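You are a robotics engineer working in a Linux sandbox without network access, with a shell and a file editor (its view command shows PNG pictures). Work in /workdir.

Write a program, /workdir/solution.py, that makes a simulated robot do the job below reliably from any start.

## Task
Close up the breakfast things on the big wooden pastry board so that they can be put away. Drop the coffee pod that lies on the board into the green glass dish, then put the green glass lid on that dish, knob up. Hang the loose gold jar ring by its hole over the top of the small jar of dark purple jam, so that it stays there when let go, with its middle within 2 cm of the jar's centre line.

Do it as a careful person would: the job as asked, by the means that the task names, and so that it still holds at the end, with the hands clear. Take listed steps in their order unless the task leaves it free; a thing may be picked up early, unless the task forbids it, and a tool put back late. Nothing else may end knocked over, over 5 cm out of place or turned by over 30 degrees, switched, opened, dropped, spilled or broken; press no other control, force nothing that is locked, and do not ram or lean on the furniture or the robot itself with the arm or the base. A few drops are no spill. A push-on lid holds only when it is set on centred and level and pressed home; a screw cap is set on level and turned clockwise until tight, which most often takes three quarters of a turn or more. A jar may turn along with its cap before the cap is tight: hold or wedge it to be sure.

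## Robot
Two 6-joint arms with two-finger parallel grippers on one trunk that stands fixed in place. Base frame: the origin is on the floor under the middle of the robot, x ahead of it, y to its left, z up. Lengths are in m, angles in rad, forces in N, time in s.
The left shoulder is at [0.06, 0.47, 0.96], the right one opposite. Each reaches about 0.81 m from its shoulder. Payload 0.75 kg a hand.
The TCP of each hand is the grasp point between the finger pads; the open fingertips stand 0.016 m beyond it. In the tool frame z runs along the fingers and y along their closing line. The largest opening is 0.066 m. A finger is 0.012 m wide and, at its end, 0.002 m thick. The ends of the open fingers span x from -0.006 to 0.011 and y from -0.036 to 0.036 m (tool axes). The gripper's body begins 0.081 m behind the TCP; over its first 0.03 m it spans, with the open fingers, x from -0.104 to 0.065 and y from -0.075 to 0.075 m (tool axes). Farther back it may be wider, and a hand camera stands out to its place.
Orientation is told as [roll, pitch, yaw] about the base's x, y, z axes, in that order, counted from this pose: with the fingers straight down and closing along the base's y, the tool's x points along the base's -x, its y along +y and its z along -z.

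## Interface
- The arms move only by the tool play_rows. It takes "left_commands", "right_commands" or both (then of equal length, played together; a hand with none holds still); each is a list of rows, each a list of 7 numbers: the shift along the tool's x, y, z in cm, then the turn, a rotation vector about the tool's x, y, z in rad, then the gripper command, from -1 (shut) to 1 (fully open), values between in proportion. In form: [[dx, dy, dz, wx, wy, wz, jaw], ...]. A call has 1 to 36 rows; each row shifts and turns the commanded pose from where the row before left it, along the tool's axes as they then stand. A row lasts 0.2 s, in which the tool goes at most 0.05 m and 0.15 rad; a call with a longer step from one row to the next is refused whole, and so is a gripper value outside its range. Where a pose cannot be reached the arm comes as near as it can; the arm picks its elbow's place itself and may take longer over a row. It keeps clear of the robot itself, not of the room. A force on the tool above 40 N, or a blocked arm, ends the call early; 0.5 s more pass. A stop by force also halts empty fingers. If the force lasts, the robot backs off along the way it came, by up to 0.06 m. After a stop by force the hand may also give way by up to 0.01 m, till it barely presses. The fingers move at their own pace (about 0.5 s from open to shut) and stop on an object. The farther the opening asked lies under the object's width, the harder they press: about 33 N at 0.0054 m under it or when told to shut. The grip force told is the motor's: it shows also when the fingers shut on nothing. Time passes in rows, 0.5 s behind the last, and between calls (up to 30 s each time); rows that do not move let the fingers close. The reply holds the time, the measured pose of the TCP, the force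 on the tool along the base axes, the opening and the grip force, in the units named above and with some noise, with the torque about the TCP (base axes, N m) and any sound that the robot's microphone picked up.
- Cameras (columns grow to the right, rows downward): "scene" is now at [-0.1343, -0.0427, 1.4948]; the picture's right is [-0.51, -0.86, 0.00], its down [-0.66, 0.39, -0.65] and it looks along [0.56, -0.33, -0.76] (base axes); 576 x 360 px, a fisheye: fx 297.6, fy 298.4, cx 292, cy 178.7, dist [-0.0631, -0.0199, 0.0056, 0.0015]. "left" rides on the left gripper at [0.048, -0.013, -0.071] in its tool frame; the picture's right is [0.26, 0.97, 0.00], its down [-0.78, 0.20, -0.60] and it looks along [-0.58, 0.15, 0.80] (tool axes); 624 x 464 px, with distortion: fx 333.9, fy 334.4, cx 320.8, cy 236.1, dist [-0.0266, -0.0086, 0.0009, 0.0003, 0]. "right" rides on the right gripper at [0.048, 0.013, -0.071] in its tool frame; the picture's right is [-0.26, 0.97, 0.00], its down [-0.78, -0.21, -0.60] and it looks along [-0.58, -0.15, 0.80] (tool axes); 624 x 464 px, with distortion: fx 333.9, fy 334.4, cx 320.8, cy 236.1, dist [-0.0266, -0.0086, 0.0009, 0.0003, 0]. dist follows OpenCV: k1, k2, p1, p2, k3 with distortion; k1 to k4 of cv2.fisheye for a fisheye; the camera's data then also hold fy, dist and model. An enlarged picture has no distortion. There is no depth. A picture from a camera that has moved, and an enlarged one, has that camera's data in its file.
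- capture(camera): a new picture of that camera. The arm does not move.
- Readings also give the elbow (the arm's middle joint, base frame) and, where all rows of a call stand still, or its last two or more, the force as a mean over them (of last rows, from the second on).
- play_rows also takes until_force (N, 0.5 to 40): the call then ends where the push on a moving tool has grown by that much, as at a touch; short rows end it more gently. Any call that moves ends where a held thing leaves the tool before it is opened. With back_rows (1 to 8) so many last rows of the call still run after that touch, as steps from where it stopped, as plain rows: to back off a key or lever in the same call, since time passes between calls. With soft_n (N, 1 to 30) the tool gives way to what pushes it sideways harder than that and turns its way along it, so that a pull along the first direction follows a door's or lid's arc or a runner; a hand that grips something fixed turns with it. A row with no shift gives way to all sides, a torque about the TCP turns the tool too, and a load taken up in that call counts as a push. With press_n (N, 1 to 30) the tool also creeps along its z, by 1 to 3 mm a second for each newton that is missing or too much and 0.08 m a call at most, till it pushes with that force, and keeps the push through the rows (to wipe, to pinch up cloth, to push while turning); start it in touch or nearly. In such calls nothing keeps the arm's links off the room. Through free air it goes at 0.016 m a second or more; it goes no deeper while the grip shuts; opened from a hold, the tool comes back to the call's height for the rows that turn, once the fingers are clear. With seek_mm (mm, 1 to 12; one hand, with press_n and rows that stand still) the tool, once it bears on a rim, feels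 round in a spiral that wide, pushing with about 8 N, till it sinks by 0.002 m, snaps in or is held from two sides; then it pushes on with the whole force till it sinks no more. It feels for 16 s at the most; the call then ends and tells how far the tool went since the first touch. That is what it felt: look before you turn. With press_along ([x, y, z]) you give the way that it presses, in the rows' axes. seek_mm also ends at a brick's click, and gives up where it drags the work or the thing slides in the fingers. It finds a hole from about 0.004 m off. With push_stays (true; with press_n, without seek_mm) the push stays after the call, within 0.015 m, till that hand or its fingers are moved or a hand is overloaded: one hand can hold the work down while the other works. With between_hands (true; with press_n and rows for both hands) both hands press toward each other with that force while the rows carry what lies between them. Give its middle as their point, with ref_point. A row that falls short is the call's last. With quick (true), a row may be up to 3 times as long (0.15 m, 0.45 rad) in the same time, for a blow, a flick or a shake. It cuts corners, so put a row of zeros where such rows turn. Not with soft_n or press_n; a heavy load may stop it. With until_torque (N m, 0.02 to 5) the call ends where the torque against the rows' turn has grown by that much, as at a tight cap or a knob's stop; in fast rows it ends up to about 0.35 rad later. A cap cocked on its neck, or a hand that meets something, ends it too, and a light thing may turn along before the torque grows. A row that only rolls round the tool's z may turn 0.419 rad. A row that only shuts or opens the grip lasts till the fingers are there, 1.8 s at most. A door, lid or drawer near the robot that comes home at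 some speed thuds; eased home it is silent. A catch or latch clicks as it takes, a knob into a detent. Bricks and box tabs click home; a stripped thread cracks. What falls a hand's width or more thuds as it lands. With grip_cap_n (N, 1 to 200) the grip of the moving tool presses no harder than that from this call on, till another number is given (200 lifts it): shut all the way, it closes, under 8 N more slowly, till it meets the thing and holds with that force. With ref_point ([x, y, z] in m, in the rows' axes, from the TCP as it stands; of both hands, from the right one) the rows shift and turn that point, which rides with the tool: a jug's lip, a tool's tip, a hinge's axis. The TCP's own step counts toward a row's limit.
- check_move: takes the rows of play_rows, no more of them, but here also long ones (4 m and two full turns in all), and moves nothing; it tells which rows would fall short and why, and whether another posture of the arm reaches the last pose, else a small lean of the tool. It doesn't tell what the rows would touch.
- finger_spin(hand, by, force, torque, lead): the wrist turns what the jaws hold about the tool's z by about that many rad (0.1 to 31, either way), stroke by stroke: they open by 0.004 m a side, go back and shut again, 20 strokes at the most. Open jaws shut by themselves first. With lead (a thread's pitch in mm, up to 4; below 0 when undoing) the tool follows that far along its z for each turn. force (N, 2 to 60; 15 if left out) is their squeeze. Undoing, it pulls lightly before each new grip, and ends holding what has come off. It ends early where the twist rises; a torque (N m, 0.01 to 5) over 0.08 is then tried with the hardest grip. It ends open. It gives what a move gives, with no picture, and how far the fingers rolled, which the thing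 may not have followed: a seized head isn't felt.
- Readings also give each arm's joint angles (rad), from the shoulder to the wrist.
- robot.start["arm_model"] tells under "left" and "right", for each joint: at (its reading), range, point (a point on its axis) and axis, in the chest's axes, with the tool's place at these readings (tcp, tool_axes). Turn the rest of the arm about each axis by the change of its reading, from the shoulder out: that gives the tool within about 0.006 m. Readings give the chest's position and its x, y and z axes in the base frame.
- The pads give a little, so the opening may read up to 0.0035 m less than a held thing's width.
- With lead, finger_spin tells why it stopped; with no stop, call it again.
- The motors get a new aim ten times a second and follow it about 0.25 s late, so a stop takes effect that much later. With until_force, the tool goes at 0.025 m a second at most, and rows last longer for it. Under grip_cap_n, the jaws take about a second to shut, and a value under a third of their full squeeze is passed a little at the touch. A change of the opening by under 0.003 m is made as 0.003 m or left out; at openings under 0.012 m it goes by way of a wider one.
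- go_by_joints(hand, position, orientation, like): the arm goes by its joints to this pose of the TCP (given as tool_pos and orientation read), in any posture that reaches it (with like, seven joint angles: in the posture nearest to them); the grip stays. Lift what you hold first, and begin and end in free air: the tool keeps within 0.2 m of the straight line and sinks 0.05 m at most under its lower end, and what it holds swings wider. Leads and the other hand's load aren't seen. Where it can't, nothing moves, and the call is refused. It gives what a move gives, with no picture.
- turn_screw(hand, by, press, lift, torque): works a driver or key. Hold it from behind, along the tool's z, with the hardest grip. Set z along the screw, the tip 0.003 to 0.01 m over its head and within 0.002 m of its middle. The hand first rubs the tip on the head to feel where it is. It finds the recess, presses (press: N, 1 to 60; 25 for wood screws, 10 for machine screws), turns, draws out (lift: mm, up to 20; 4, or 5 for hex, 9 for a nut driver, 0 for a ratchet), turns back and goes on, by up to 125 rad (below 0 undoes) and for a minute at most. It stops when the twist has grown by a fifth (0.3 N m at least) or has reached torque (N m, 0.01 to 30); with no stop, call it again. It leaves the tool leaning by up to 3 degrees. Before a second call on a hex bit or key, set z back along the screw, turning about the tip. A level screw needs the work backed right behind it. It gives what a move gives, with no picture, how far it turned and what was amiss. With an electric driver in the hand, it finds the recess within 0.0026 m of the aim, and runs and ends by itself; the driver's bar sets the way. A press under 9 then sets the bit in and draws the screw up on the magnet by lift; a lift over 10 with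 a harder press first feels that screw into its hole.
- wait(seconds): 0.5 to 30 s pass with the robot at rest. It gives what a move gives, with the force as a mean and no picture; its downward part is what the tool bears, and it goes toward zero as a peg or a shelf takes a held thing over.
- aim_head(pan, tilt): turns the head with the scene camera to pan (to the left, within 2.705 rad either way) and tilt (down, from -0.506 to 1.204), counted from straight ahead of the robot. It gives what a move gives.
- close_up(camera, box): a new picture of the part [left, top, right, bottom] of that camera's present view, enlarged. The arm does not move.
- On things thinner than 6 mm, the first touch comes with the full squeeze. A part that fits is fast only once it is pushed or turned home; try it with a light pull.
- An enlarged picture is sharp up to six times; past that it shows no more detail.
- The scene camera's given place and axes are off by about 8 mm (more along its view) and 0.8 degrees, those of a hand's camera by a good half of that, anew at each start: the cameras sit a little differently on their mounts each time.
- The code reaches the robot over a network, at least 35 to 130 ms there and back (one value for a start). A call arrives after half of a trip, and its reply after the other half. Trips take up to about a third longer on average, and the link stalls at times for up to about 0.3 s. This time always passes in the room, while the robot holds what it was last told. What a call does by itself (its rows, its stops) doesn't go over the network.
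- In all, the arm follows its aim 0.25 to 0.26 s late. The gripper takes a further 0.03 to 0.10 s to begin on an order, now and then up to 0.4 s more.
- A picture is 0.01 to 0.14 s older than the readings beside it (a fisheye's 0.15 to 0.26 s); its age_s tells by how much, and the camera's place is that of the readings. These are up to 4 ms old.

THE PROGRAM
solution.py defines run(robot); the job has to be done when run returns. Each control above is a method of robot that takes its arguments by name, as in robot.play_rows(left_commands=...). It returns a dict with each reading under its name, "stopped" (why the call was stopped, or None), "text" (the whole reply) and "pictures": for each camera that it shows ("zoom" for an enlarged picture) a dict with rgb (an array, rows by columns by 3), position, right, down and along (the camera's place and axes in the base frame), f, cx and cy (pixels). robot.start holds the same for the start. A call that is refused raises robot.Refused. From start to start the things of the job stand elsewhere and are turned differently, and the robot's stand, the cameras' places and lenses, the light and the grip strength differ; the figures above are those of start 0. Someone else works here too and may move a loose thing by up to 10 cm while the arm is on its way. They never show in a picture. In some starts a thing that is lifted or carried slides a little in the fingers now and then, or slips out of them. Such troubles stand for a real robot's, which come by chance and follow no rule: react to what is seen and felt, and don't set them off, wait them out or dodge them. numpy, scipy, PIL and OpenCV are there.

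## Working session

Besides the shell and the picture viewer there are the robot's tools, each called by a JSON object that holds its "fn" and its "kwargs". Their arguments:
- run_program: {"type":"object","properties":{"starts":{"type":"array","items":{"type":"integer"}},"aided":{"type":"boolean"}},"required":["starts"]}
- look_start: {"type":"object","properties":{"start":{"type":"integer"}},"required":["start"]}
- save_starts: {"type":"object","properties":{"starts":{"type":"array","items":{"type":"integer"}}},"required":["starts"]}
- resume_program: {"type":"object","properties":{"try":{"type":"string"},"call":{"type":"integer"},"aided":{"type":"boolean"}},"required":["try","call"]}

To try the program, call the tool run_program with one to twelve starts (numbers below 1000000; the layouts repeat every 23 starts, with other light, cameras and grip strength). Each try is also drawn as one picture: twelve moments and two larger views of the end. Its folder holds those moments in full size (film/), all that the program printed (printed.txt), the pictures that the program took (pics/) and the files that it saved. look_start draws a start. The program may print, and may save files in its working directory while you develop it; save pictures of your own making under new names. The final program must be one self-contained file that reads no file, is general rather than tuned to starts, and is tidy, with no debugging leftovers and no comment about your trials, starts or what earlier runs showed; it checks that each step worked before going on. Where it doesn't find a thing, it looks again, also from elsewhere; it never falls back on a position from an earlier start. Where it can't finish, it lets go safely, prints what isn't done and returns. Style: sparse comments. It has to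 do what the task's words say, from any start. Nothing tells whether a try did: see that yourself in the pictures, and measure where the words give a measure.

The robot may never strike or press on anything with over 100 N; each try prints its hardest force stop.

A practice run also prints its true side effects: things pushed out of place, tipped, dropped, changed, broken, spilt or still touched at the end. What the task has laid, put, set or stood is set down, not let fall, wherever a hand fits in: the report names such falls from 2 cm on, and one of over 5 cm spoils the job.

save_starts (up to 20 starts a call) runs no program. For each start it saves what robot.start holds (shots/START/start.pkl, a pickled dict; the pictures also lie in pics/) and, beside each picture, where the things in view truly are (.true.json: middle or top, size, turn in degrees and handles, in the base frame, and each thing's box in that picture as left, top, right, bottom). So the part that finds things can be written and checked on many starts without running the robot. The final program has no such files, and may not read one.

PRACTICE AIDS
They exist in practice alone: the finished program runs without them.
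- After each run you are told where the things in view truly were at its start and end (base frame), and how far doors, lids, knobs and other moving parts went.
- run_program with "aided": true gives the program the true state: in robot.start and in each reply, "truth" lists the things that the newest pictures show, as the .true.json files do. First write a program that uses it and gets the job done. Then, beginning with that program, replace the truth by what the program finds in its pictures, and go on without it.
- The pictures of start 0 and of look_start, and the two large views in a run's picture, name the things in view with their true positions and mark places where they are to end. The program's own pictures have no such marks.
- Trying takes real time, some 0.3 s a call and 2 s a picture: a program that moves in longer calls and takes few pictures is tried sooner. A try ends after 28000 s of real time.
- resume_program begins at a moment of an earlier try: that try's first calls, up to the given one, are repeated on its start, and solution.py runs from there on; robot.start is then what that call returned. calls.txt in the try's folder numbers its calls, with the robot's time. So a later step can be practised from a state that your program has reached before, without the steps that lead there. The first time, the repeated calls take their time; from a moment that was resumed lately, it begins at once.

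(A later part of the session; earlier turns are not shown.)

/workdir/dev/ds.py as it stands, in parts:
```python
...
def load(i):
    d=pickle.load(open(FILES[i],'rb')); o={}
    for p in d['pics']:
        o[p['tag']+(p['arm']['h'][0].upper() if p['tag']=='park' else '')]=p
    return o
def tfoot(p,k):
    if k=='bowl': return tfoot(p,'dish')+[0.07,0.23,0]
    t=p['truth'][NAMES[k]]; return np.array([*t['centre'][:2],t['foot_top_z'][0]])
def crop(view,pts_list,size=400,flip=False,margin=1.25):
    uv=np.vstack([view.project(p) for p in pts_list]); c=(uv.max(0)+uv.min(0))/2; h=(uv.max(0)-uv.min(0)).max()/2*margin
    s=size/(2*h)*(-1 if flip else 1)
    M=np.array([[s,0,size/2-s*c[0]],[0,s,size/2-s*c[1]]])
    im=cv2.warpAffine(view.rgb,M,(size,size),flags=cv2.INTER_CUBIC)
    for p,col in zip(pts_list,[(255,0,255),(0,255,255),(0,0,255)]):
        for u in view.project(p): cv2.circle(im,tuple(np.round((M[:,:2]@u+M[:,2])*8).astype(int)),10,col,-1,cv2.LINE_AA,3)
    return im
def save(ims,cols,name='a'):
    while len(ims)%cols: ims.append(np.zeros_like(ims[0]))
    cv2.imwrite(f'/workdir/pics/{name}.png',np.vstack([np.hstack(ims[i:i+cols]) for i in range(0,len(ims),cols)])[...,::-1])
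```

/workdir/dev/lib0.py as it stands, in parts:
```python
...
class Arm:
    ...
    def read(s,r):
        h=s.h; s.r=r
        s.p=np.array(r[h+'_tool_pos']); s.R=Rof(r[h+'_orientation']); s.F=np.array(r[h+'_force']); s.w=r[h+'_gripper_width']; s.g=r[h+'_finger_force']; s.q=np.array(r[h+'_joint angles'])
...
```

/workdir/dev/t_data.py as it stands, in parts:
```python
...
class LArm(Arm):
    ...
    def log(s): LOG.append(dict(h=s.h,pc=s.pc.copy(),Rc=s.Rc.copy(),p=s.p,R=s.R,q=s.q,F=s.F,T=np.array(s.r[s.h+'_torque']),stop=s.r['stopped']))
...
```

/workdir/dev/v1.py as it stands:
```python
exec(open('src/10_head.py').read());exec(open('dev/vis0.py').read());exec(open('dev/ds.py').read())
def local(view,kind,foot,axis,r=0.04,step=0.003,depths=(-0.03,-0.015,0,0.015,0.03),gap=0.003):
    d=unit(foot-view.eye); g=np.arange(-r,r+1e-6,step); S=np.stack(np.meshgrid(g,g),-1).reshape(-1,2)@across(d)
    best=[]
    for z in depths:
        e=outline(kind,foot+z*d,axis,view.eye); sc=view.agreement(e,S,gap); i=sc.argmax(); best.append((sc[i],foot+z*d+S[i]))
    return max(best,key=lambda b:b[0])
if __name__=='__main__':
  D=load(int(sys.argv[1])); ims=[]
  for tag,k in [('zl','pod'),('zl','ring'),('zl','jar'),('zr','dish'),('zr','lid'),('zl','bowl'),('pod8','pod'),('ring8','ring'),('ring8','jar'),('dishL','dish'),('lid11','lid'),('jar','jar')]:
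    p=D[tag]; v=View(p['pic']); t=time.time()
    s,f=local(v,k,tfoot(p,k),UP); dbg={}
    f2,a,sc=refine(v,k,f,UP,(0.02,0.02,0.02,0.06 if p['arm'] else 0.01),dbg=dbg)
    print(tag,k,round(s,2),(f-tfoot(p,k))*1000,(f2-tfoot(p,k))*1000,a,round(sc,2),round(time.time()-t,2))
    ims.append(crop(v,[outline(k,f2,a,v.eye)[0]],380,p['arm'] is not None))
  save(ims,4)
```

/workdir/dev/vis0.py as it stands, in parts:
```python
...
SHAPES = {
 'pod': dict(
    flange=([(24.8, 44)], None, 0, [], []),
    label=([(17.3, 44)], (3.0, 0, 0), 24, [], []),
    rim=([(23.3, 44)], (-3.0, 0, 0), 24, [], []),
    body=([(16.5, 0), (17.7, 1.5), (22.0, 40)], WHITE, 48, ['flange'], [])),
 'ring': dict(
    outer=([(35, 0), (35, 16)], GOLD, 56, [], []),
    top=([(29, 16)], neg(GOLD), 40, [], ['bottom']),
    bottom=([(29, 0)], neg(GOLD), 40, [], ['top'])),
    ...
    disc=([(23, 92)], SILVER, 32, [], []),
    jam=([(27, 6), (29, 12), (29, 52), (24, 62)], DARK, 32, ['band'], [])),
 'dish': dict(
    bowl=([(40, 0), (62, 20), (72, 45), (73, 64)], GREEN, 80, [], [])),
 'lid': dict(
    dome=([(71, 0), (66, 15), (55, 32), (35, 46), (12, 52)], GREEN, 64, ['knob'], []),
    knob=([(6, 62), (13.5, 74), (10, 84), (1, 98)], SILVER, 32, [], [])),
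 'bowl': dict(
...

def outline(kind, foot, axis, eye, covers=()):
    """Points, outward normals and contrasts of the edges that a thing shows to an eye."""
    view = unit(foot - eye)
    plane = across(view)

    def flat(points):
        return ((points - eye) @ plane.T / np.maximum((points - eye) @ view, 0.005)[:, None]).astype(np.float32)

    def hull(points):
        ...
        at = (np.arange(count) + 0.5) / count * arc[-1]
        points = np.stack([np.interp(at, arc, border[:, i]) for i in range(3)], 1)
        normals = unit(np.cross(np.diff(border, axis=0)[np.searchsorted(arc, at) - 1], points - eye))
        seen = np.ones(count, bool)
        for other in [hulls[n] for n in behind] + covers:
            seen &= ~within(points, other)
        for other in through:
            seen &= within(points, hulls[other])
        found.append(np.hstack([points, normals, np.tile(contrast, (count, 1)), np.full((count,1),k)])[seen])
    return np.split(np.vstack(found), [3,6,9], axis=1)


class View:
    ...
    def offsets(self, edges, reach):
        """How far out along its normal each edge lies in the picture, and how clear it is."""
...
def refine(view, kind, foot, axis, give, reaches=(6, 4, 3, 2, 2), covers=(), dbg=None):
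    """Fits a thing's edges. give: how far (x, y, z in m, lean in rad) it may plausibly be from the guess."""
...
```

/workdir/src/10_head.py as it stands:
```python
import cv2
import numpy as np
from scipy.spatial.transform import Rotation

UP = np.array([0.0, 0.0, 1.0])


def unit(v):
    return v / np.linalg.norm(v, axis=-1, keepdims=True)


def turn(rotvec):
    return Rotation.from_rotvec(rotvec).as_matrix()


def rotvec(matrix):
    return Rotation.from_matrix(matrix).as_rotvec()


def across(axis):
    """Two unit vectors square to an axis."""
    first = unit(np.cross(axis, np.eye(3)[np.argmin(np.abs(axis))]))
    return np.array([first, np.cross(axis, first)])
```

View /workdir/pics/a.png

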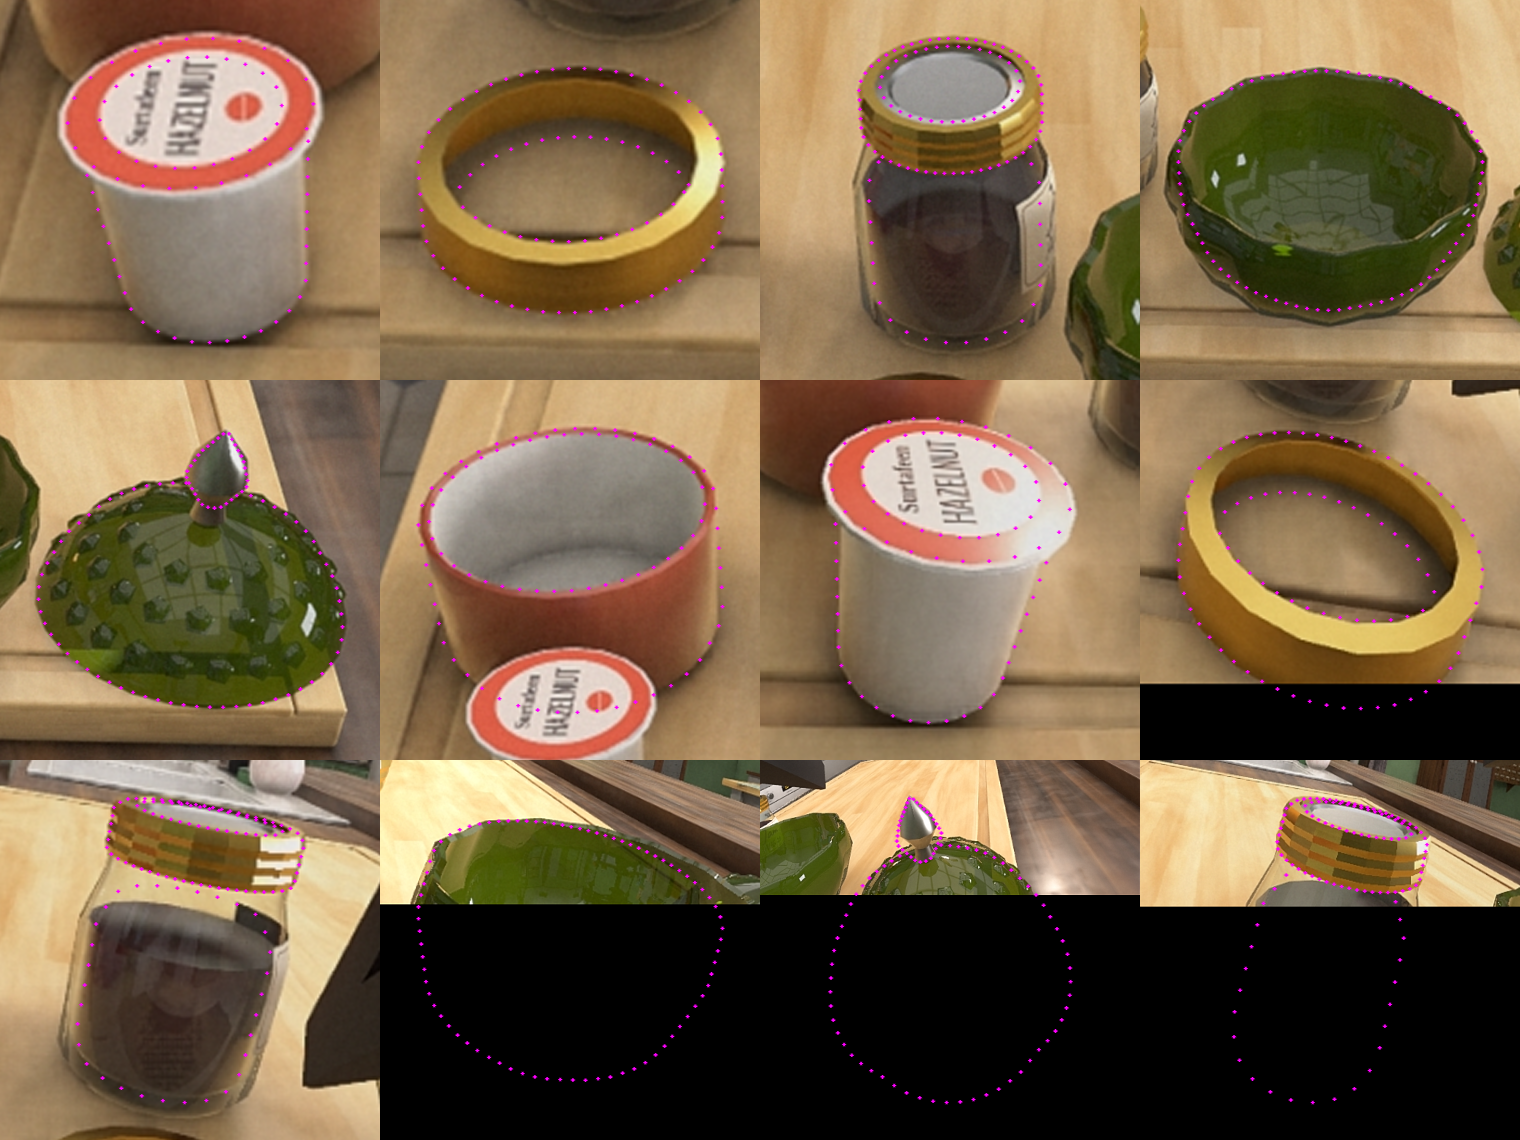

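```bash
cd /workdir; python3 - <<'EOF'
s=open('dev/vis0.py').read()
s=s.replace("def outline(kind, foot, axis, eye, covers=()):","def outline(kind, foot, axis, eye, covers=(), full=False):")
s=s.replace("np.full((count,1),k)])[seen])","np.full((count,1),k) if not full else seen[:,None]])[seen|full])")
s=s.replace("bowl=([(40, 0), (62, 20), (72, 45), (73, 64)]","bowl=([(42, 0), (60, 10), (71, 28), (74, 45), (72, 64)]")
s=s.replace("jam=([(27, 6), (29, 12), (29, 52), (24, 62)]","jam=([(29, 6), (31, 12), (31, 52)]")
s=s.replace("(35, 0), (35, 16)","(35, 1), (35, 15)").replace("(29, 16)","(29, 15)").replace("(29, 0)","(29, 2)")
s=s.replace("knob=([(6, 62), (13.5, 74), (10, 84), (1, 98)]","knob=([(6, 64), (11, 70), (13, 76), (9, 86), (1, 98)]")
open('dev/vis0.py','w').write(s)
EOF
cat > dev/v2.py <<'EOF'
exec(open('dev/v1.py').read().split("if __name__")[0])
USE={'zl':['pod','ring','jar','bowl'],'zr':['dish','lid'],'pod8':['pod','ring','jar','bowl'],'pod4':['pod','jar'],'ring8':['ring','pod','jar'],'ring3':['ring','jar'],'jar':['jar'],'lid11':['lid'],'lid4':['lid']}
for k in SHAPES:
    for n in SHAPES[k]: p=SHAPES[k][n]; SHAPES[k][n]=([list(map(float,x)) for x in p[0]],*p[1:])
PAR=[(k,n,i,j) for k in SHAPES for n in SHAPES[k] if SHAPES[k][n][2] for i in range(len(SHAPES[k][n][0])) for j in (0,1)]
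P0=np.array([SHAPES[k][n][0][i][j] for k,n,i,j in PAR]); SIG=np.full(len(PAR),2.0)
for a in [('pod','rim',0,1),('pod','label',0,1),('jar','band',2,1),('lid','knob',4,1),('lid','dome',0,1),('pod','body',2,1)]: SIG[PAR.index(a)]=0.15
G={};V={}
for i in range(12):
    D=load(i)
    for tag,ks in USE.items():
        p=D[tag]; v=View(p['pic']); V[i,tag]=(v,{k:tfoot(p,k) for k in ks})
        g=(i,'zl') if tag=='zr' else (i,tag)
        if g not in G:
            k=ks[0]; s,f=local(v,k,tfoot(p,k),UP,r=0.03,depths=(0,) if tag=='zl' else (-0.015,0,0.015)); 
            f,a,sc=refine(v,k,f,UP,(0.01,0.01,0.01,0.05 if p['arm'] else 0.005))
            G[g]=dict(c=tfoot(p,k),x=np.r_[f-tfoot(p,k),np.cross(UP,a)])
bo=np.zeros(2)
def pose(g,k,f):
    R=turn(g['x'][3:]); return g['c']+g['x'][:3]+R@(f+(np.r_[bo,0] if k=='bowl' else 0)-g['c']),R@UP
gi={g:n for n,g in enumerate(G)}; NP=len(PAR)+2; N=NP+6*len(G)
for it,reach in enumerate([6,6,4,4,3,3,2,2,2]):
    H=np.zeros((N,N)); B=np.zeros(N); reach/=1000; st={}
    for (i,tag),(v,T) in V.items():
        gk=(i,'zl') if tag=='zr' else (i,tag); g=G[gk]
        for k,f0 in T.items():
            f,a=pose(g,k,f0); e=outline(k,f,a,v.eye,full=True); off,cl=v.offsets(e,reach); X,Nn=e[:2]
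            w=e[3][:,0]*cl/(1+(off/(0.4*reach))**2)**2*(1 if tag[0]!='z' else 3)
            idx=[];J=[]
            for q,(kk,n,ii,j) in enumerate(PAR):
                if kk!=k or it<1: continue
                SHAPES[k][n][0][ii][j]+=0.05; X2=outline(k,f,a,v.eye,full=True)[0]; SHAPES[k][n][0][ii][j]-=0.05
                d=np.sum((X2-X)*Nn,1)/0.05*1000; J.append(np.where(abs(d)<1.5,d,0)); idx.append(q)
            if k=='bowl': J+=[Nn[:,0],Nn[:,1]]; idx+=[NP-2,NP-1]
            J=np.column_stack(J+[Nn,np.cross(X-g['c']-g['x'][:3],Nn)*1000]); idx+=list(NP+6*gi[gk]+np.arange(6))
            H[np.ix_(idx,idx)]+=J.T*w@J; B[idx]+=J.T*w@(off*1000)
            st.setdefault(k,[]).append(np.sum(w*abs(off))/max(w.sum(),1e-6)*1000)
    cur=np.array([SHAPES[k][n][0][i][j] for k,n,i,j in PAR])
    pr=np.r_[1/SIG**2*10,0.01,0.01,np.concatenate([[1/10**2]*3+[1/(0.015 if g[1]=='zl' else 0.06)**2]*3 for g in G])]
    x=np.r_[cur-P0,bo*1000,np.concatenate([np.r_[g['x'][:3]*1000,g['x'][3:]] for g in G.values()])]
    d=np.linalg.solve(H+np.diag(pr),B-pr*x)
    for q,(k,n,i,j) in enumerate(PAR): SHAPES[k][n][0][i][j]+=d[q]
    bo+=d[NP-2:NP]/1000
    for g,n in gi.items(): G[g]['x']=G[g]['x']+d[NP+6*n:NP+6*n+6]*[.001,.001,.001,1,1,1]
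    print(it,{k:round(float(np.median(x)),2) for k,x in st.items()})
for k in SHAPES:
    for n in SHAPES[k]: print(k,n,[tuple(round(float(y),1) for y in x) for x in SHAPES[k][n][0]])
print(bo)
for tag in ['zl','pod8','ring8','ring3','jar','lid4']:
    A=np.array([G[i,tag]['x'] for i in range(12)])*1000; print(tag,'mean',A.mean(0).round(1),'sd',A.std(0).round(1))
pickle.dump((SHAPES,{(i,tag):{k:pose(G[(i,'zl') if tag=='zr' else (i,tag)],k,f) for k,f in T.items()} for (i,tag),(v,T) in V.items()}),open('dev/fit.pkl','wb'))
EOF
time python3 dev/v2.py
```

```text
0 {'pod': 0.42, 'ring': 0.8, 'jar': 1.28, 'bowl': 1.15, 'dish': 1.37, 'lid': 0.84}
1 {'pod': 0.45, 'ring': 0.78, 'jar': 0.93, 'bowl': 0.64, 'dish': 1.21, 'lid': 0.82}
2 {'pod': 0.28, 'ring': 0.44, 'jar': 0.49, 'bowl': 0.34, 'dish': 0.7, 'lid': 0.56}
3 {'pod': 0.25, 'ring': 0.33, 'jar': 0.36, 'bowl': 0.27, 'dish': 0.64, 'lid': 0.53}
4 {'pod': 0.21, 'ring': 0.27, 'jar': 0.27, 'bowl': 0.25, 'dish': 0.5, 'lid': 0.43}
5 {'pod': 0.21, 'ring': 0.26, 'jar': 0.25, 'bowl': 0.22, 'dish': 0.49, 'lid': 0.41}
6 {'pod': 0.18, 'ring': 0.21, 'jar': 0.19, 'bowl': 0.2, 'dish': 0.35, 'lid': 0.3}
7 {'pod': 0.19, 'ring': 0.2, 'jar': 0.18, 'bowl': 0.18, 'dish': 0.35, 'lid': 0.3}
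8 {'pod': 0.18, 'ring': 0.2, 'jar': 0.18, 'bowl': 0.18, 'dish': 0.35, 'lid': 0.29}
pod flange [(24.8, 44.0)]
pod label [(18.4, 44.2)]
pod rim [(24.1, 43.8)]
pod body [(18.0, 0.2), (17.7, 1.5), (21.8, 40.0)]
ring outer [(35.9, -1.9), (35.8, 12.8)]
ring top [(29.3, 14.1)]
ring bottom [(32.8, 0.8)]
jar band [(30.4, 76.3), (30.6, 89.6), (29.7, 92.0)]
jar disc [(24.8, 91.0)]
jar jam [(30.5, 2.9), (31.0, 12.0), (31.3, 52.6)]
dish bowl [(42.0, 0.0), (57.2, 12.6), (67.4, 29.6), (71.5, 45.6), (71.9, 65.3)]
lid dome [(69.8, -0.0), (66.4, 15.3), (54.1, 31.8), (34.6, 45.4), (12.0, 52.0)]
lid knob [(5.5, 64.6), (13.0, 70.1), (12.2, 75.8), (7.9, 85.4), (0.5, 98.0)]
bowl wall [(37.3, 0.3), (39.7, 8.2), (42.3, 45.6)]
bowl inside [(40.1, 44.8)]
[0.0004 0.0005]
zl mean [ 0.3  1.  -3.1  1.6  5.6 -4.8] sd [8.8 6.4 5.3 8.  9.  7.7]
pod8 mean [ -0.4   0.5   1.7  21.4   4.5 -17.3] sd [ 5.2  4.8  3.8 40.4 36.9 29. ]
ring8 mean [ -0.6  -1.    1.5  17.2   0.4 -16.3] sd [ 4.8  4.8  5.2 32.7 38.8 32. ]
ring3 mean [-1.4 -1.3  1.  22.8 -2.2 -5.4] sd [ 4.2  4.8  4.3 36.9 36.2 24.9]
jar mean [-0.6  1.7 -1.  28.3  2.5 -0.6] sd [ 4.9  4.6  3.1 40.7 35.7  2.2]
lid4 mean [-10.9  -4.2  -0.3   0.7   4.9  -0.4] sd [ 8.7  6.9  3.8 24.9 36.6  4.2]
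real	0m23.580s
user	0m21.638s
sys	0m1.470s
```

```bash
cd /workdir; cat > src/20_vision.py <<'EOF'
# Contrast of a part against its surround, as weights on (green - red, blue - green, brightness).
GOLD, GREEN, WHITE = np.array([0, -2.5, 0]), np.array([2.5, -1, 0]), np.array([3, 3, 0])
RED, DARK, SILVER = np.array([-3, 0.3, 0]), np.array([0, 0, -1.5]), np.array([0, 3, 0])

Part = namedtuple('Part', 'profile contrast samples behind through', defaults=((), ()))

# Profiles are (radius, height above the foot) in mm.
SHAPES = {
    'pod': {
        'flange': Part([(25.2, 43.5)], WHITE, 0),
        'label': Part([(18.4, 44)], -RED, 24),
        'print': Part([(24.1, 44)], RED, 24),
        'body': Part([(17.8, 0), (21.8, 40)], WHITE, 48, behind=['flange'])},
    'ring': {
        'wall': Part([(35.6, 0), (35.6, 15)], GOLD, 56),
        'top': Part([(29.3, 16)], -GOLD, 40, through=['bottom']),
        'bottom': Part([(32.5, 2.7)], -GOLD, 40, through=['top'])},
    'jar': {
        'band': Part([(30.4, 76.3), (30.6, 89.6), (29.7, 92)], GOLD, 56),
        'disc': Part([(24.8, 91)], SILVER, 32),
        'jam': Part([(30.5, 3), (31.3, 52.6)], DARK, 32, behind=['band'])},
    'dish': {
        'bowl': Part([(42, 0), (57.2, 12.6), (67.4, 29.6), (71.5, 45.6), (71.9, 65.3)], GREEN, 80)},
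    'lid': {
        'dome': Part([(69.8, 0), (66.4, 15.3), (54.1, 31.8), (34.6, 45.4), (12, 52)], GREEN, 64, behind=['knob']),
        'knob': Part([(5.5, 64.6), (13, 70.1), (12.2, 75.8), (7.9, 85.4), (0.5, 98)], SILVER, 32)},
    'ramekin': {
        'wall': Part([(37.3, 0), (39.7, 8.2), (42.3, 45.6)], RED, 48),
        'inside': Part([(40.1, 44.8)], -RED, 40)},
}
RADIUS = {'pod': 0.025, 'ring': 0.036, 'jar': 0.035, 'dish': 0.074, 'lid': 0.071, 'ramekin': 0.043}
HEIGHT = {'pod': 0.044, 'ring': 0.016, 'jar': 0.092, 'dish': 0.066, 'lid': 0.098, 'ramekin': 0.046}
CIRCLE = np.array([[np.cos(a), np.sin(a)] for a in np.arange(40) * np.pi / 20])

Edges = namedtuple('Edges', 'points normals contrast')
Thing = namedtuple('Thing', 'kind foot axis score', defaults=(UP, 0.0))


def middle(thing):
    return thing.foot + thing.axis * HEIGHT[thing.kind] / 2


def solid(thing, name):
    profile = np.array(SHAPES[thing.kind][name].profile) / 1000
    rim = CIRCLE @ across(thing.axis)
    return (thing.foot + profile[:, :1, None] * rim + profile[:, 1:, None] * thing.axis).reshape(-1, 3)


def outline(thing, eye, covers=()):
    """The edges that a thing shows to an eye; covers are convex clouds of points in front of it."""
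    sight = unit(middle(thing) - eye)
    plane = across(sight)

    def flat(points):
        return (points - eye) @ plane.T / np.maximum((points - eye) @ sight, 0.005)[:, None]

    def hull(points):
        order = cv2.convexHull(np.float32(1000 * flat(points)))
        order = cv2.convexHull(np.float32(1000 * flat(points)), returnPoints=False)[:, 0]
        return points[np.append(order, order[0])]

    def within(points, border):
        edge, offset = np.diff(flat(border), axis=0), flat(points)[:, None] - flat(border)[:-1]
        return np.all(edge[:, 0] * offset[..., 1] >= edge[:, 1] * offset[..., 0], axis=1)

    hulls = {name: hull(solid(thing, name)) for name in SHAPES[thing.kind]}
    covers = [hull(cover) for cover in covers]
    rows = []
    for name, part in SHAPES[thing.kind].items():
        border = hulls[name]
        arc = np.append(0, np.cumsum(np.linalg.norm(np.diff(flat(border), axis=0), axis=1)))
        at = np.linspace(0, arc[-1], 2 * part.samples + 1)[1::2]
        points = np.stack([np.interp(at, arc, border[:, i]) for i in range(3)], 1)
        normals = unit(np.cross(np.diff(border, axis=0)[np.searchsorted(arc, at) - 1], points - eye))
        seen = np.ones(part.samples, bool)
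        for other in [hulls[n] for n in part.behind] + covers:
            seen &= ~within(points, other)
        for other in part.through:
            seen &= within(points, hulls[other])
        rows.append(np.hstack([points, normals, np.tile(part.contrast, (part.samples, 1))])[seen])
    return Edges(*np.split(np.vstack(rows), 3, axis=1))


class View:
    def __init__(self, picture):
        self.rgb = picture['rgb']
        self.eye = np.array(picture['position'], float)
        self.axes = Rotation.from_matrix([picture[k] for k in ('right', 'down', 'along')]).as_matrix()
        self.focal = np.array([picture['f'], picture.get('fy', picture['f'])])
        self.centre = np.array([picture['cx'], picture['cy']])
        self.dist = picture.get('dist')
        self.fisheye = picture.get('model') == 'fisheye'
        self.layers = {}

    def project(self, points):
        local = (points - self.eye) @ self.axes.T
        xy = local[..., :2] / np.maximum(local[..., 2:], 1e-3)
        r2 = xy[..., :1] ** 2 + xy[..., 1:] ** 2 + 1e-12
        if self.fisheye:
            angle = np.arctan(np.sqrt(r2))
            xy = xy * angle * np.polyval([*self.dist[::-1], 1], angle ** 2) / np.sqrt(r2)
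        elif self.dist is not None:
            k1, k2, p1, p2, k3 = self.dist
            skew = np.array([p2, p1])
            xy = xy * (np.polyval([k3, k2, k1, 1], np.minimum(r2, 3)) + 2 * (xy @ skew)[..., None]) + r2 * skew
        return xy * self.focal + self.centre

    def shows(self, points, margin=3):
        pixels = self.project(points)
        return np.all((pixels > margin) & (pixels < np.array(self.rgb.shape[1::-1]) - margin), axis=-1)

    def sample(self, points, blur):
        """Colour at a grid of 3D points, smoothed by about blur metres; NaN outside the picture."""
        distance = np.linalg.norm(points[len(points) // 2].mean(0) - self.eye)
        level = int(np.clip(np.round(2 * np.log2(blur * self.focal[0] / distance)), 0, 7))
        if level not in self.layers:
            r, g, b = cv2.split(np.log(cv2.GaussianBlur(np.float32(self.rgb), (0, 0), 0.7) + 10))
            self.layers[level] = cv2.GaussianBlur(cv2.merge([g - r, b - g, g]), (0, 0), 0.7 * 2 ** (level / 2))
        pixels = np.float32(self.project(points))
        return cv2.remap(self.layers[level], pixels, None, cv2.INTER_LINEAR, borderValue=(np.nan,) * 3)

    def agreement(self, edges, shifts, gap):
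        """For each shift of the edges, how well the colours on their two sides differ as they should."""
        if not len(edges.points):
            return np.zeros(len(shifts))
        inner, outer = (self.sample(edges.points + side * gap * edges.normals + shifts[:, None], 0.7 * gap)
                        for side in (-1, 1))
        return np.nan_to_num(np.tanh(np.einsum('sec,ec->se', inner - outer, edges.contrast))).mean(1)

    def offsets(self, edges, reach):
        """How far out along its normal each edge lies in the picture, and how clear it is."""
        steps = np.linspace(-1.25, 1.25, 31) * reach
        colours = self.sample(edges.points[:, None] + steps[:, None] * edges.normals[:, None], reach / 8)
        line = np.einsum('esc,ec->es', colours, edges.contrast)
        drop = np.maximum(np.nan_to_num(line[:, :-6] - line[:, 6:]), 0)
        steps = steps[3:-3]
        best = np.argmax(drop * np.exp(-(steps / reach) ** 2), axis=1)
        peak = drop ** 3 * (np.abs(np.arange(len(steps)) - best[:, None]) <= 4) + 1e-9
        return peak @ steps / peak.sum(1), np.tanh(2 * drop[np.arange(len(best)), best])

    def adjust(self, edges, pivot, reach, give, so_far):
        """The small shift and turn that lay the edges on those in the picture, and the share that then fit."""
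        offset, clear = self.offsets(edges, reach)
        jacobian = np.hstack([edges.normals, np.cross(edges.points - pivot, edges.normals)])
        prior = np.diag((0.001 / np.array([*give, give[3], give[3]])) ** 2)
        step = np.zeros(6)
        for scale in (1.0, 0.5, 0.3, 0.3):
            weighted = jacobian.T * clear / (1 + ((offset - jacobian @ step) / (scale * reach)) ** 2) ** 2
            step = np.linalg.solve(weighted @ jacobian + prior, weighted @ offset - prior @ so_far)
        return step, np.mean(clear / (1 + ((offset - jacobian @ step) / (0.6 * reach)) ** 2))

    def refine(self, thing, give, covers=(), reaches=(6, 4, 3, 2, 2)):
        """Fits a thing's outline; give tells how far off (x, y, z, lean) the guess may be."""
        total = np.zeros(6)
        for reach in reaches:
            edges = outline(thing, self.eye, covers)
            shown = self.shows(edges.points)
            if shown.sum() < 25:
                return thing._replace(score=0.0)
            pivot = middle(thing)
            step, score = self.adjust(Edges(*(e[shown] for e in edges)), pivot, reach / 1000, give, total)
            total += step
            lean = turn(step[3:])
            thing = Thing(thing.kind, pivot + step[:3] + lean @ (thing.foot - pivot), lean @ thing.axis, score)
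        return thing

    def best_shifts(self, guesses, shifts, gap, covers, count):
        """The best few distinct ones of all guesses under all shifts."""
        scores = np.array([self.agreement(outline(g, self.eye, covers), shifts, gap) for g in guesses])
        feet = np.array([g.foot for g in guesses])[:, None] + shifts
        rays = unit(feet - self.eye) * np.linalg.norm(feet.mean((0, 1)) - self.eye)
        best = []
        for _ in range(count):
            i = np.unravel_index(np.argmax(scores), scores.shape)
            best.append(guesses[i[0]]._replace(foot=feet[i], score=scores[i]))
            scores[np.linalg.norm(rays - rays[i], axis=-1) < 0.6 * RADIUS[guesses[0].kind]] = -1
        return best

    def search_level(self, guess, spread, covers=(), count=3):
        """Likely places of a thing at the height of the guess, up to spread (x, y) away from it."""
        cells = [guess._replace(foot=guess.foot + [x, y, 0]) for x, y in lattice(*spread, 0.08)]
        gap = 0.004 if RADIUS[guess.kind] < 0.06 else 0.006
        shifts = np.pad(lattice(0.04, 0.04, gap), ((0, 0), (0, 1)))
        return self.best_shifts(cells, shifts, gap, covers, count)

    def track(self, guess, spread, give, covers=()):
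        """Finds a thing that is within spread of the guess in any direction."""
        sight = unit(middle(guess) - self.eye)
        distance = np.linalg.norm(middle(guess) - self.eye)
        depths = np.unique(lattice(spread, 0, 0.08 * distance)[:, 0])
        guesses = [guess._replace(foot=guess.foot + d * sight) for d in depths]
        found = self.best_shifts(guesses, lattice(spread, spread, 0.003) @ across(sight), 0.003, covers, 2)
        return max((self.refine(f, give, covers) for f in found), key=lambda f: f.score)


EOF
sed -i '/order = cv2.convexHull(np.float32(1000 \* flat(points)))$/d' src/20_vision.py
cat > src/10_head.py <<'EOF'
from collections import namedtuple

import cv2
import numpy as np
from scipy.spatial.transform import Rotation

UP = np.array([0.0, 0.0, 1.0])


def unit(v):
    return v / np.linalg.norm(v, axis=-1, keepdims=True)


def turn(vector):
    return Rotation.from_rotvec(vector).as_matrix()


def rotvec(matrix):
    return Rotation.from_matrix(matrix).as_rotvec()


def across(axis):
    """Two unit vectors square to an axis."""
    first = unit(np.cross(axis, np.eye(3)[np.argmin(np.abs(axis))]))
    return np.array([first, np.cross(axis, first)])


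def lattice(half_x, half_y, step):
    nx, ny = round(half_x / step), round(half_y / step)
    return step * np.array([(i, j) for i in range(-nx, nx + 1) for j in range(-ny, ny + 1)], float)


EOF
cat > dev/pre.py <<'EOF'
for f in ['src/10_head.py','src/20_vision.py','dev/ds.py']: exec(open('/workdir/'+f).read())
_tf=tfoot
def tfoot(p,k): return _tf(p,'bowl' if k=='ramekin' else k)
EOF
cat > dev/v3.py <<'EOF'
exec(open('dev/pre.py').read())
for i in range(0,12,2):
    D=load(i); p=D['mid']; v=View(p['pic']); t=time.time(); out=[]
    for k in SHAPES:
        c=v.search_level(Thing(k,np.array([0.52,0,0.93])),(0.24,0.4))
        r=[v.refine(x,(0.02,0.02,0.01,0.005)) for x in c]
        out.append(k+' '+' '.join(f"{a.score:.2f}/{b.score:.2f}@{np.linalg.norm(b.foot-tfoot(p,k))*1000:.0f}" for a,b in zip(c,r)))
    print(i,round(time.time()-t,1),' | '.join(out))
EOF
python3 dev/v3.py
```

```text
0 2.2 pod 0.62/0.58@10 0.24/0.14@225 0.23/0.22@42 | ring 0.70/0.42@11 0.55/0.31@191 0.40/0.23@152 | jar 0.55/0.40@12 0.52/0.33@176 0.34/0.24@210 | dish 0.75/0.29@19 0.34/0.22@150 0.16/0.10@57 | lid 0.72/0.41@16 0.31/0.16@136 0.25/0.12@74 | ramekin 0.31/0.27@8 0.10/0.08@258 0.09/0.08@393
2 2.2 pod 0.52/0.59@6 0.24/0.14@206 0.23/0.15@375 | ring 0.63/0.41@16 0.62/0.33@185 0.42/0.28@282 | jar 0.56/0.39@13 0.47/0.28@165 0.32/0.27@293 | dish 0.65/0.32@24 0.34/0.25@137 0.21/0.09@151 | lid 0.65/0.43@16 0.28/0.15@146 0.25/0.13@40 | ramekin 0.31/0.27@14 0.09/0.08@382 0.09/0.07@248
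4 2.2 pod 0.56/0.56@13 0.25/0.14@225 0.24/0.21@40 | ring 0.72/0.41@12 0.50/0.28@196 0.40/0.22@149 | jar 0.52/0.36@8 0.50/0.31@173 0.33/0.22@204 | dish 0.70/0.27@15 0.34/0.20@145 0.16/0.05@80 | lid 0.68/0.38@8 0.37/0.16@148 0.25/0.10@74 | ramekin 0.29/0.22@10 0.11/0.07@254 0.10/0.07@379
6 2.2 pod 0.56/0.66@11 0.25/0.15@201 0.23/0.15@108 | ring 0.73/0.45@11 0.62/0.35@175 0.44/0.30@288 | jar 0.57/0.42@9 0.54/0.38@164 0.32/0.26@302 | dish 0.69/0.30@20 0.36/0.24@140 0.21/0.10@54 | lid 0.67/0.44@11 0.31/0.12@169 0.25/0.12@52 | ramekin 0.35/0.32@9 0.10/0.07@250 0.10/0.07@398
8 2.1 pod 0.64/0.60@4 0.27/0.17@362 0.24/0.15@210 | ring 0.78/0.45@12 0.62/0.36@194 0.33/0.26@283 | jar 0.54/0.36@163 0.53/0.41@9 0.29/0.19@199 | dish 0.70/0.32@28 0.36/0.22@146 0.15/0.05@78 | lid 0.68/0.40@8 0.32/0.13@156 0.26/0.13@80 | ramekin 0.31/0.28@10 0.11/0.10@37 0.11/0.08@250
10 2.1 pod 0.57/0.59@15 0.26/0.14@356 0.24/0.15@218 | ring 0.78/0.45@17 0.58/0.34@204 0.41/0.29@276 | jar 0.58/0.37@146 0.55/0.40@20 0.32/0.24@298 | dish 0.66/0.25@32 0.35/0.23@138 0.16/0.05@118 | lid 0.64/0.37@16 0.29/0.12@182 0.23/0.12@80 | ramekin 0.31/0.25@20 0.10/0.06@238 0.09/0.06@245
```

```bash
cd /workdir; cat > dev/f1.py <<'EOF'
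exec(open('dev/pre.py').read())
ims=[]
for i,tag in [(5,'parkL'),(5,'ring3'),(2,'jar'),(2,'ring3')]:
    p=load(i)[tag]; v=View(p['pic']); a=p['arm']; w=a['w']
    T=lambda X:np.array(X)@a['R'].T+a['p']
    pts=T([[x,s*(w/2+d),0.016] for s in (-1,1) for x in (-0.004,0.008) for d in (0,0.002)])
    im=np.ascontiguousarray((255*(v.rgb/255.)**0.6).astype('u1'))
    im=cv2.resize(im,None,fx=1.2,fy=1.2)
    for u in v.project(pts): cv2.circle(im,tuple(np.round(u*1.2).astype(int)),2,(255,0,255),-1)
    ims.append(im); print(w,(v.eye-a['p'])@a['R'])
save(ims,2)
EOF
python3 dev/f1.py
```

```text
0.0659 [ 0.0489 -0.0124 -0.0715]
0.0301 [ 0.0484 -0.0133 -0.0723]
0.066 [ 0.0488 -0.013  -0.072 ]
0.03 [ 0.0486 -0.0134 -0.072 ]
```

View /workdir/pics/a.png

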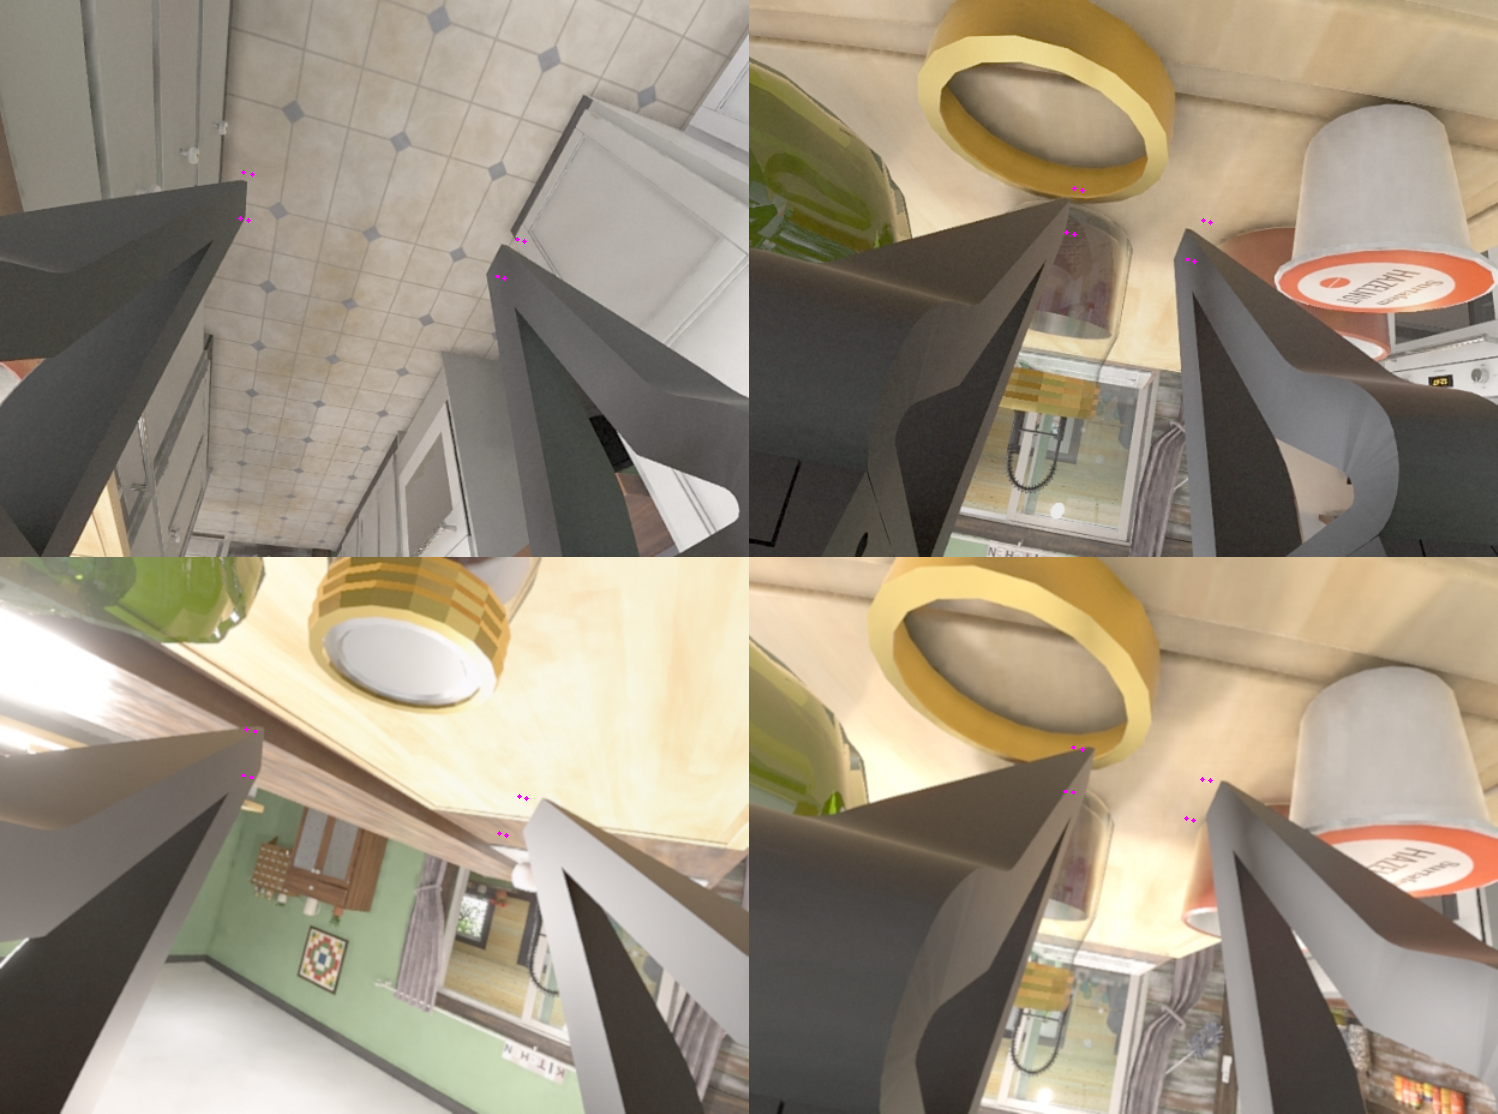

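```bash
cd /workdir; python3 - <<'EOF'
s=open('src/20_vision.py').read()
old=s[s.index("def outline("):s.index("class View")]
new='''class Sight:
    """Outlines of convex clouds of points, as seen from an eye that looks at a spot."""

    def __init__(self, eye, spot):
        self.eye, self.along = eye, unit(spot - eye)
        self.plane = across(self.along)

    def flat(self, points):
        return (points - self.eye) @ self.plane.T / np.maximum((points - self.eye) @ self.along, 0.005)[:, None]

    def border(self, cloud):
        order = cv2.convexHull(np.float32(1000 * self.flat(cloud)), returnPoints=False)[:, 0]
        return cloud[np.append(order, order[0])]

    def within(self, points, border):
        corners = self.flat(border)
        edge, offset = np.diff(corners, axis=0), self.flat(points)[:, None] - corners[:-1]
        return np.all(edge[:, 0] * offset[..., 1] >= edge[:, 1] * offset[..., 0], axis=1)

    def edges(self, border, count, contrast):
        arc = np.append(0, np.cumsum(np.linalg.norm(np.diff(self.flat(border), axis=0), axis=1)))
        at = np.linspace(0, arc[-1], 2 * count + 1)[1::2]
        points = np.stack([np.interp(at, arc, border[:, i]) for i in range(3)], 1)
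        normals = unit(np.cross(np.diff(border, axis=0)[np.searchsorted(arc, at) - 1], points - self.eye))
        return np.hstack([points, normals, np.tile(contrast, (count, 1))])


def outline(thing, eye, covers=()):
    """The edges that a thing shows to an eye; covers are convex clouds of points in front of it."""
    sight = Sight(eye, middle(thing))
    borders = {name: sight.border(solid(thing, name)) for name in SHAPES[thing.kind]}
    covers = [sight.border(cover) for cover in covers]
    rows = []
    for name, part in SHAPES[thing.kind].items():
        edges = sight.edges(borders[name], part.samples, part.contrast)
        for other in [borders[n] for n in part.behind] + covers:
            edges = edges[~sight.within(edges[:, :3], other)]
        for other in part.through:
            edges = edges[sight.within(edges[:, :3], borders[other])]
        rows.append(edges)
    return Edges(*np.split(np.vstack(rows), 3, axis=1))


'''
s=s.replace(old,new).replace("GOLD, GREEN, WHITE = np.array([0, -2.5, 0])","GOLD, GREEN, WHITE = np.array([-1.5, -3, 0])")
open('src/20_vision.py','w').write(s)
EOF
cat > dev/f2.py <<'EOF'
exec(open('dev/pre.py').read())
FING=np.array([0,0.7,-1.2])
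par=np.array([-4,8,1.5, -13,15,10, -13,15.]);  # tip x-,x+,thick ; base inner x-,x+, outer dy, outer x-,x+
def wedge(q,w,s):
    V=[[q[0],0,16],[q[1],0,16],[q[0],q[2],16],[q[1],q[2],16],[q[3],0,-14],[q[4],0,-14],[q[6],q[5],-14],[q[7],q[5],-14]]
    return (np.array(V)/1000+[0,w/2,0])*[1,s,1]
def fedges(q,a,eye):
    rows=[]
    for s in (-1,1):
        X=wedge(q,a['w'],s)@a['R'].T+a['p']; S=Sight(eye,X.mean(0)); rows.append(S.edges(S.border(X),80,FING))
    e=np.vstack(rows); return e,((e[:,:3]-a['p'])@a['R'])[:,2]>-0.012
TAGS={'left':['parkL','pod8','pod4','ring8','ring3','jar','dishL'],'right':['parkR','lid11','lid4','dishR']}
V={};M={}
for i in range(12):
    D=load(i)
    for h,tags in TAGS.items():
        V[i,h]=[(View(D[t]['pic']),D[t]['arm']) for t in tags]
        S=np.array([[x,y,z] for x,y in lattice(0.009,0.009,0.0015) for z in np.arange(-0.009,0.0091,0.003)]); sc=0
        for v,a in V[i,h]:
            e,m=fedges(par,a,v.eye); sc=sc+v.agreement(Edges(*np.split(e[m],3,1)),S@a['R'].T,0.0015)
        M[i,h]=np.r_[S[sc.argmax()],0,0,0]
keys=list(V); NP=8; N=NP+6*len(keys); p0=par.copy()
def moved(a,m): return dict(w=a['w'],p=a['p']+a['R']@m[:3],R=a['R']@turn(m[3:]))
for it,reach in enumerate([3,3,2,2,1.5,1.5,1,1]):
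    H=np.zeros((N,N));B=np.zeros(N);reach/=1000;st=[]
    for n,k in enumerate(keys):
        for v,a0 in V[k]:
            a=moved(a0,M[k]); e,m=fedges(par,a,v.eye); E=Edges(*np.split(e,3,1)); off,cl=v.offsets(E,reach)
            w=m*cl/(1+(off/(0.4*reach))**2)**2; J=[]
            for q in range(NP):
                d=np.sum((fedges(par+0.02*np.eye(NP)[q],a,v.eye)[0][:,:3]-E.points)*E.normals,1)/0.02*1000; J.append(np.where(abs(d)<1.5,d,0))
            J=np.column_stack(J+[E.normals@a['R'],np.cross(E.points-a['p'],E.normals)@a['R']*1000]); idx=list(range(NP))+list(NP+6*n+np.arange(6))
            H[np.ix_(idx,idx)]+=J.T*w@J; B[idx]+=J.T*w@(off*1000); st.append(np.sum(w*abs(off))/w.sum()*1000)
    pr=np.r_[[1/1**2]*3,[1/5**2]*5,([1/3**2]*3+[1/0.006**2]*3)*len(keys)]*2
    x=np.r_[par-p0,np.concatenate([M[k]*[1000,1000,1000,1,1,1] for k in keys])]
    d=np.linalg.solve(H+np.diag(pr),B-pr*x); par=par+d[:NP]
    for n,k in enumerate(keys): M[k]=M[k]+d[NP+6*n:NP+6*n+6]*[.001,.001,.001,1,1,1]
    print(it,par.round(2),np.median(st).round(3))
for h in TAGS:
    A=np.array([M[i,h] for i in range(12)])*1000; print(h,A.mean(0).round(1),A.std(0).round(1),abs(A).max(0).round(1))
pickle.dump(M,open('dev/mount.pkl','wb'))
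ims=[]
for k,j in [((5,'left'),1),((2,'left'),4),((3,'right'),1),((7,'right'),2)]:
    v,a=V[k][j]; e,m=fedges(par,moved(a,M[k]),v.eye); ims.append(crop(v,[e[m,:3]],380,margin=1.05))
save(ims,4)
EOF
python3 dev/f2.py
```

```text
0 [ -1.72   8.46   1.67  -8.76  14.96  11.6  -13.62  15.44] 0.436
1 [ -1.7    8.14   1.56  -7.51  14.88  12.38 -13.    14.92] 0.277
2 [ -1.74   8.1    1.46  -7.29  14.99  12.8  -12.94  14.72] 0.183
3 [ -1.75   8.09   1.43  -7.2   14.96  12.97 -12.88  14.64] 0.175
4 [ -1.75   8.09   1.47  -7.16  15.    13.24 -13.05  14.56] 0.157
5 [ -1.75   8.08   1.47  -7.16  15.    13.35 -13.22  14.52] 0.155
6 [ -1.75   8.08   1.52  -7.17  14.98  13.67 -12.82  14.43] 0.126
7 [ -1.74   8.08   1.52  -7.19  14.95  13.74 -12.78  14.41] 0.127
left [ 0.7 -0.9 -1.6 -1.7  0.2  1.6] [3.2 3.1 3.2 1.4 0.4 2.6] [6.1 6.8 6.3 5.5 1.1 8.9]
right [ 1.2 -0.2  0.3  1.  -0.  -0.3] [3.  1.8 3.8 1.5 0.5 3. ] [6.4 3.6 7.4 3.6 0.9 5. ]
```

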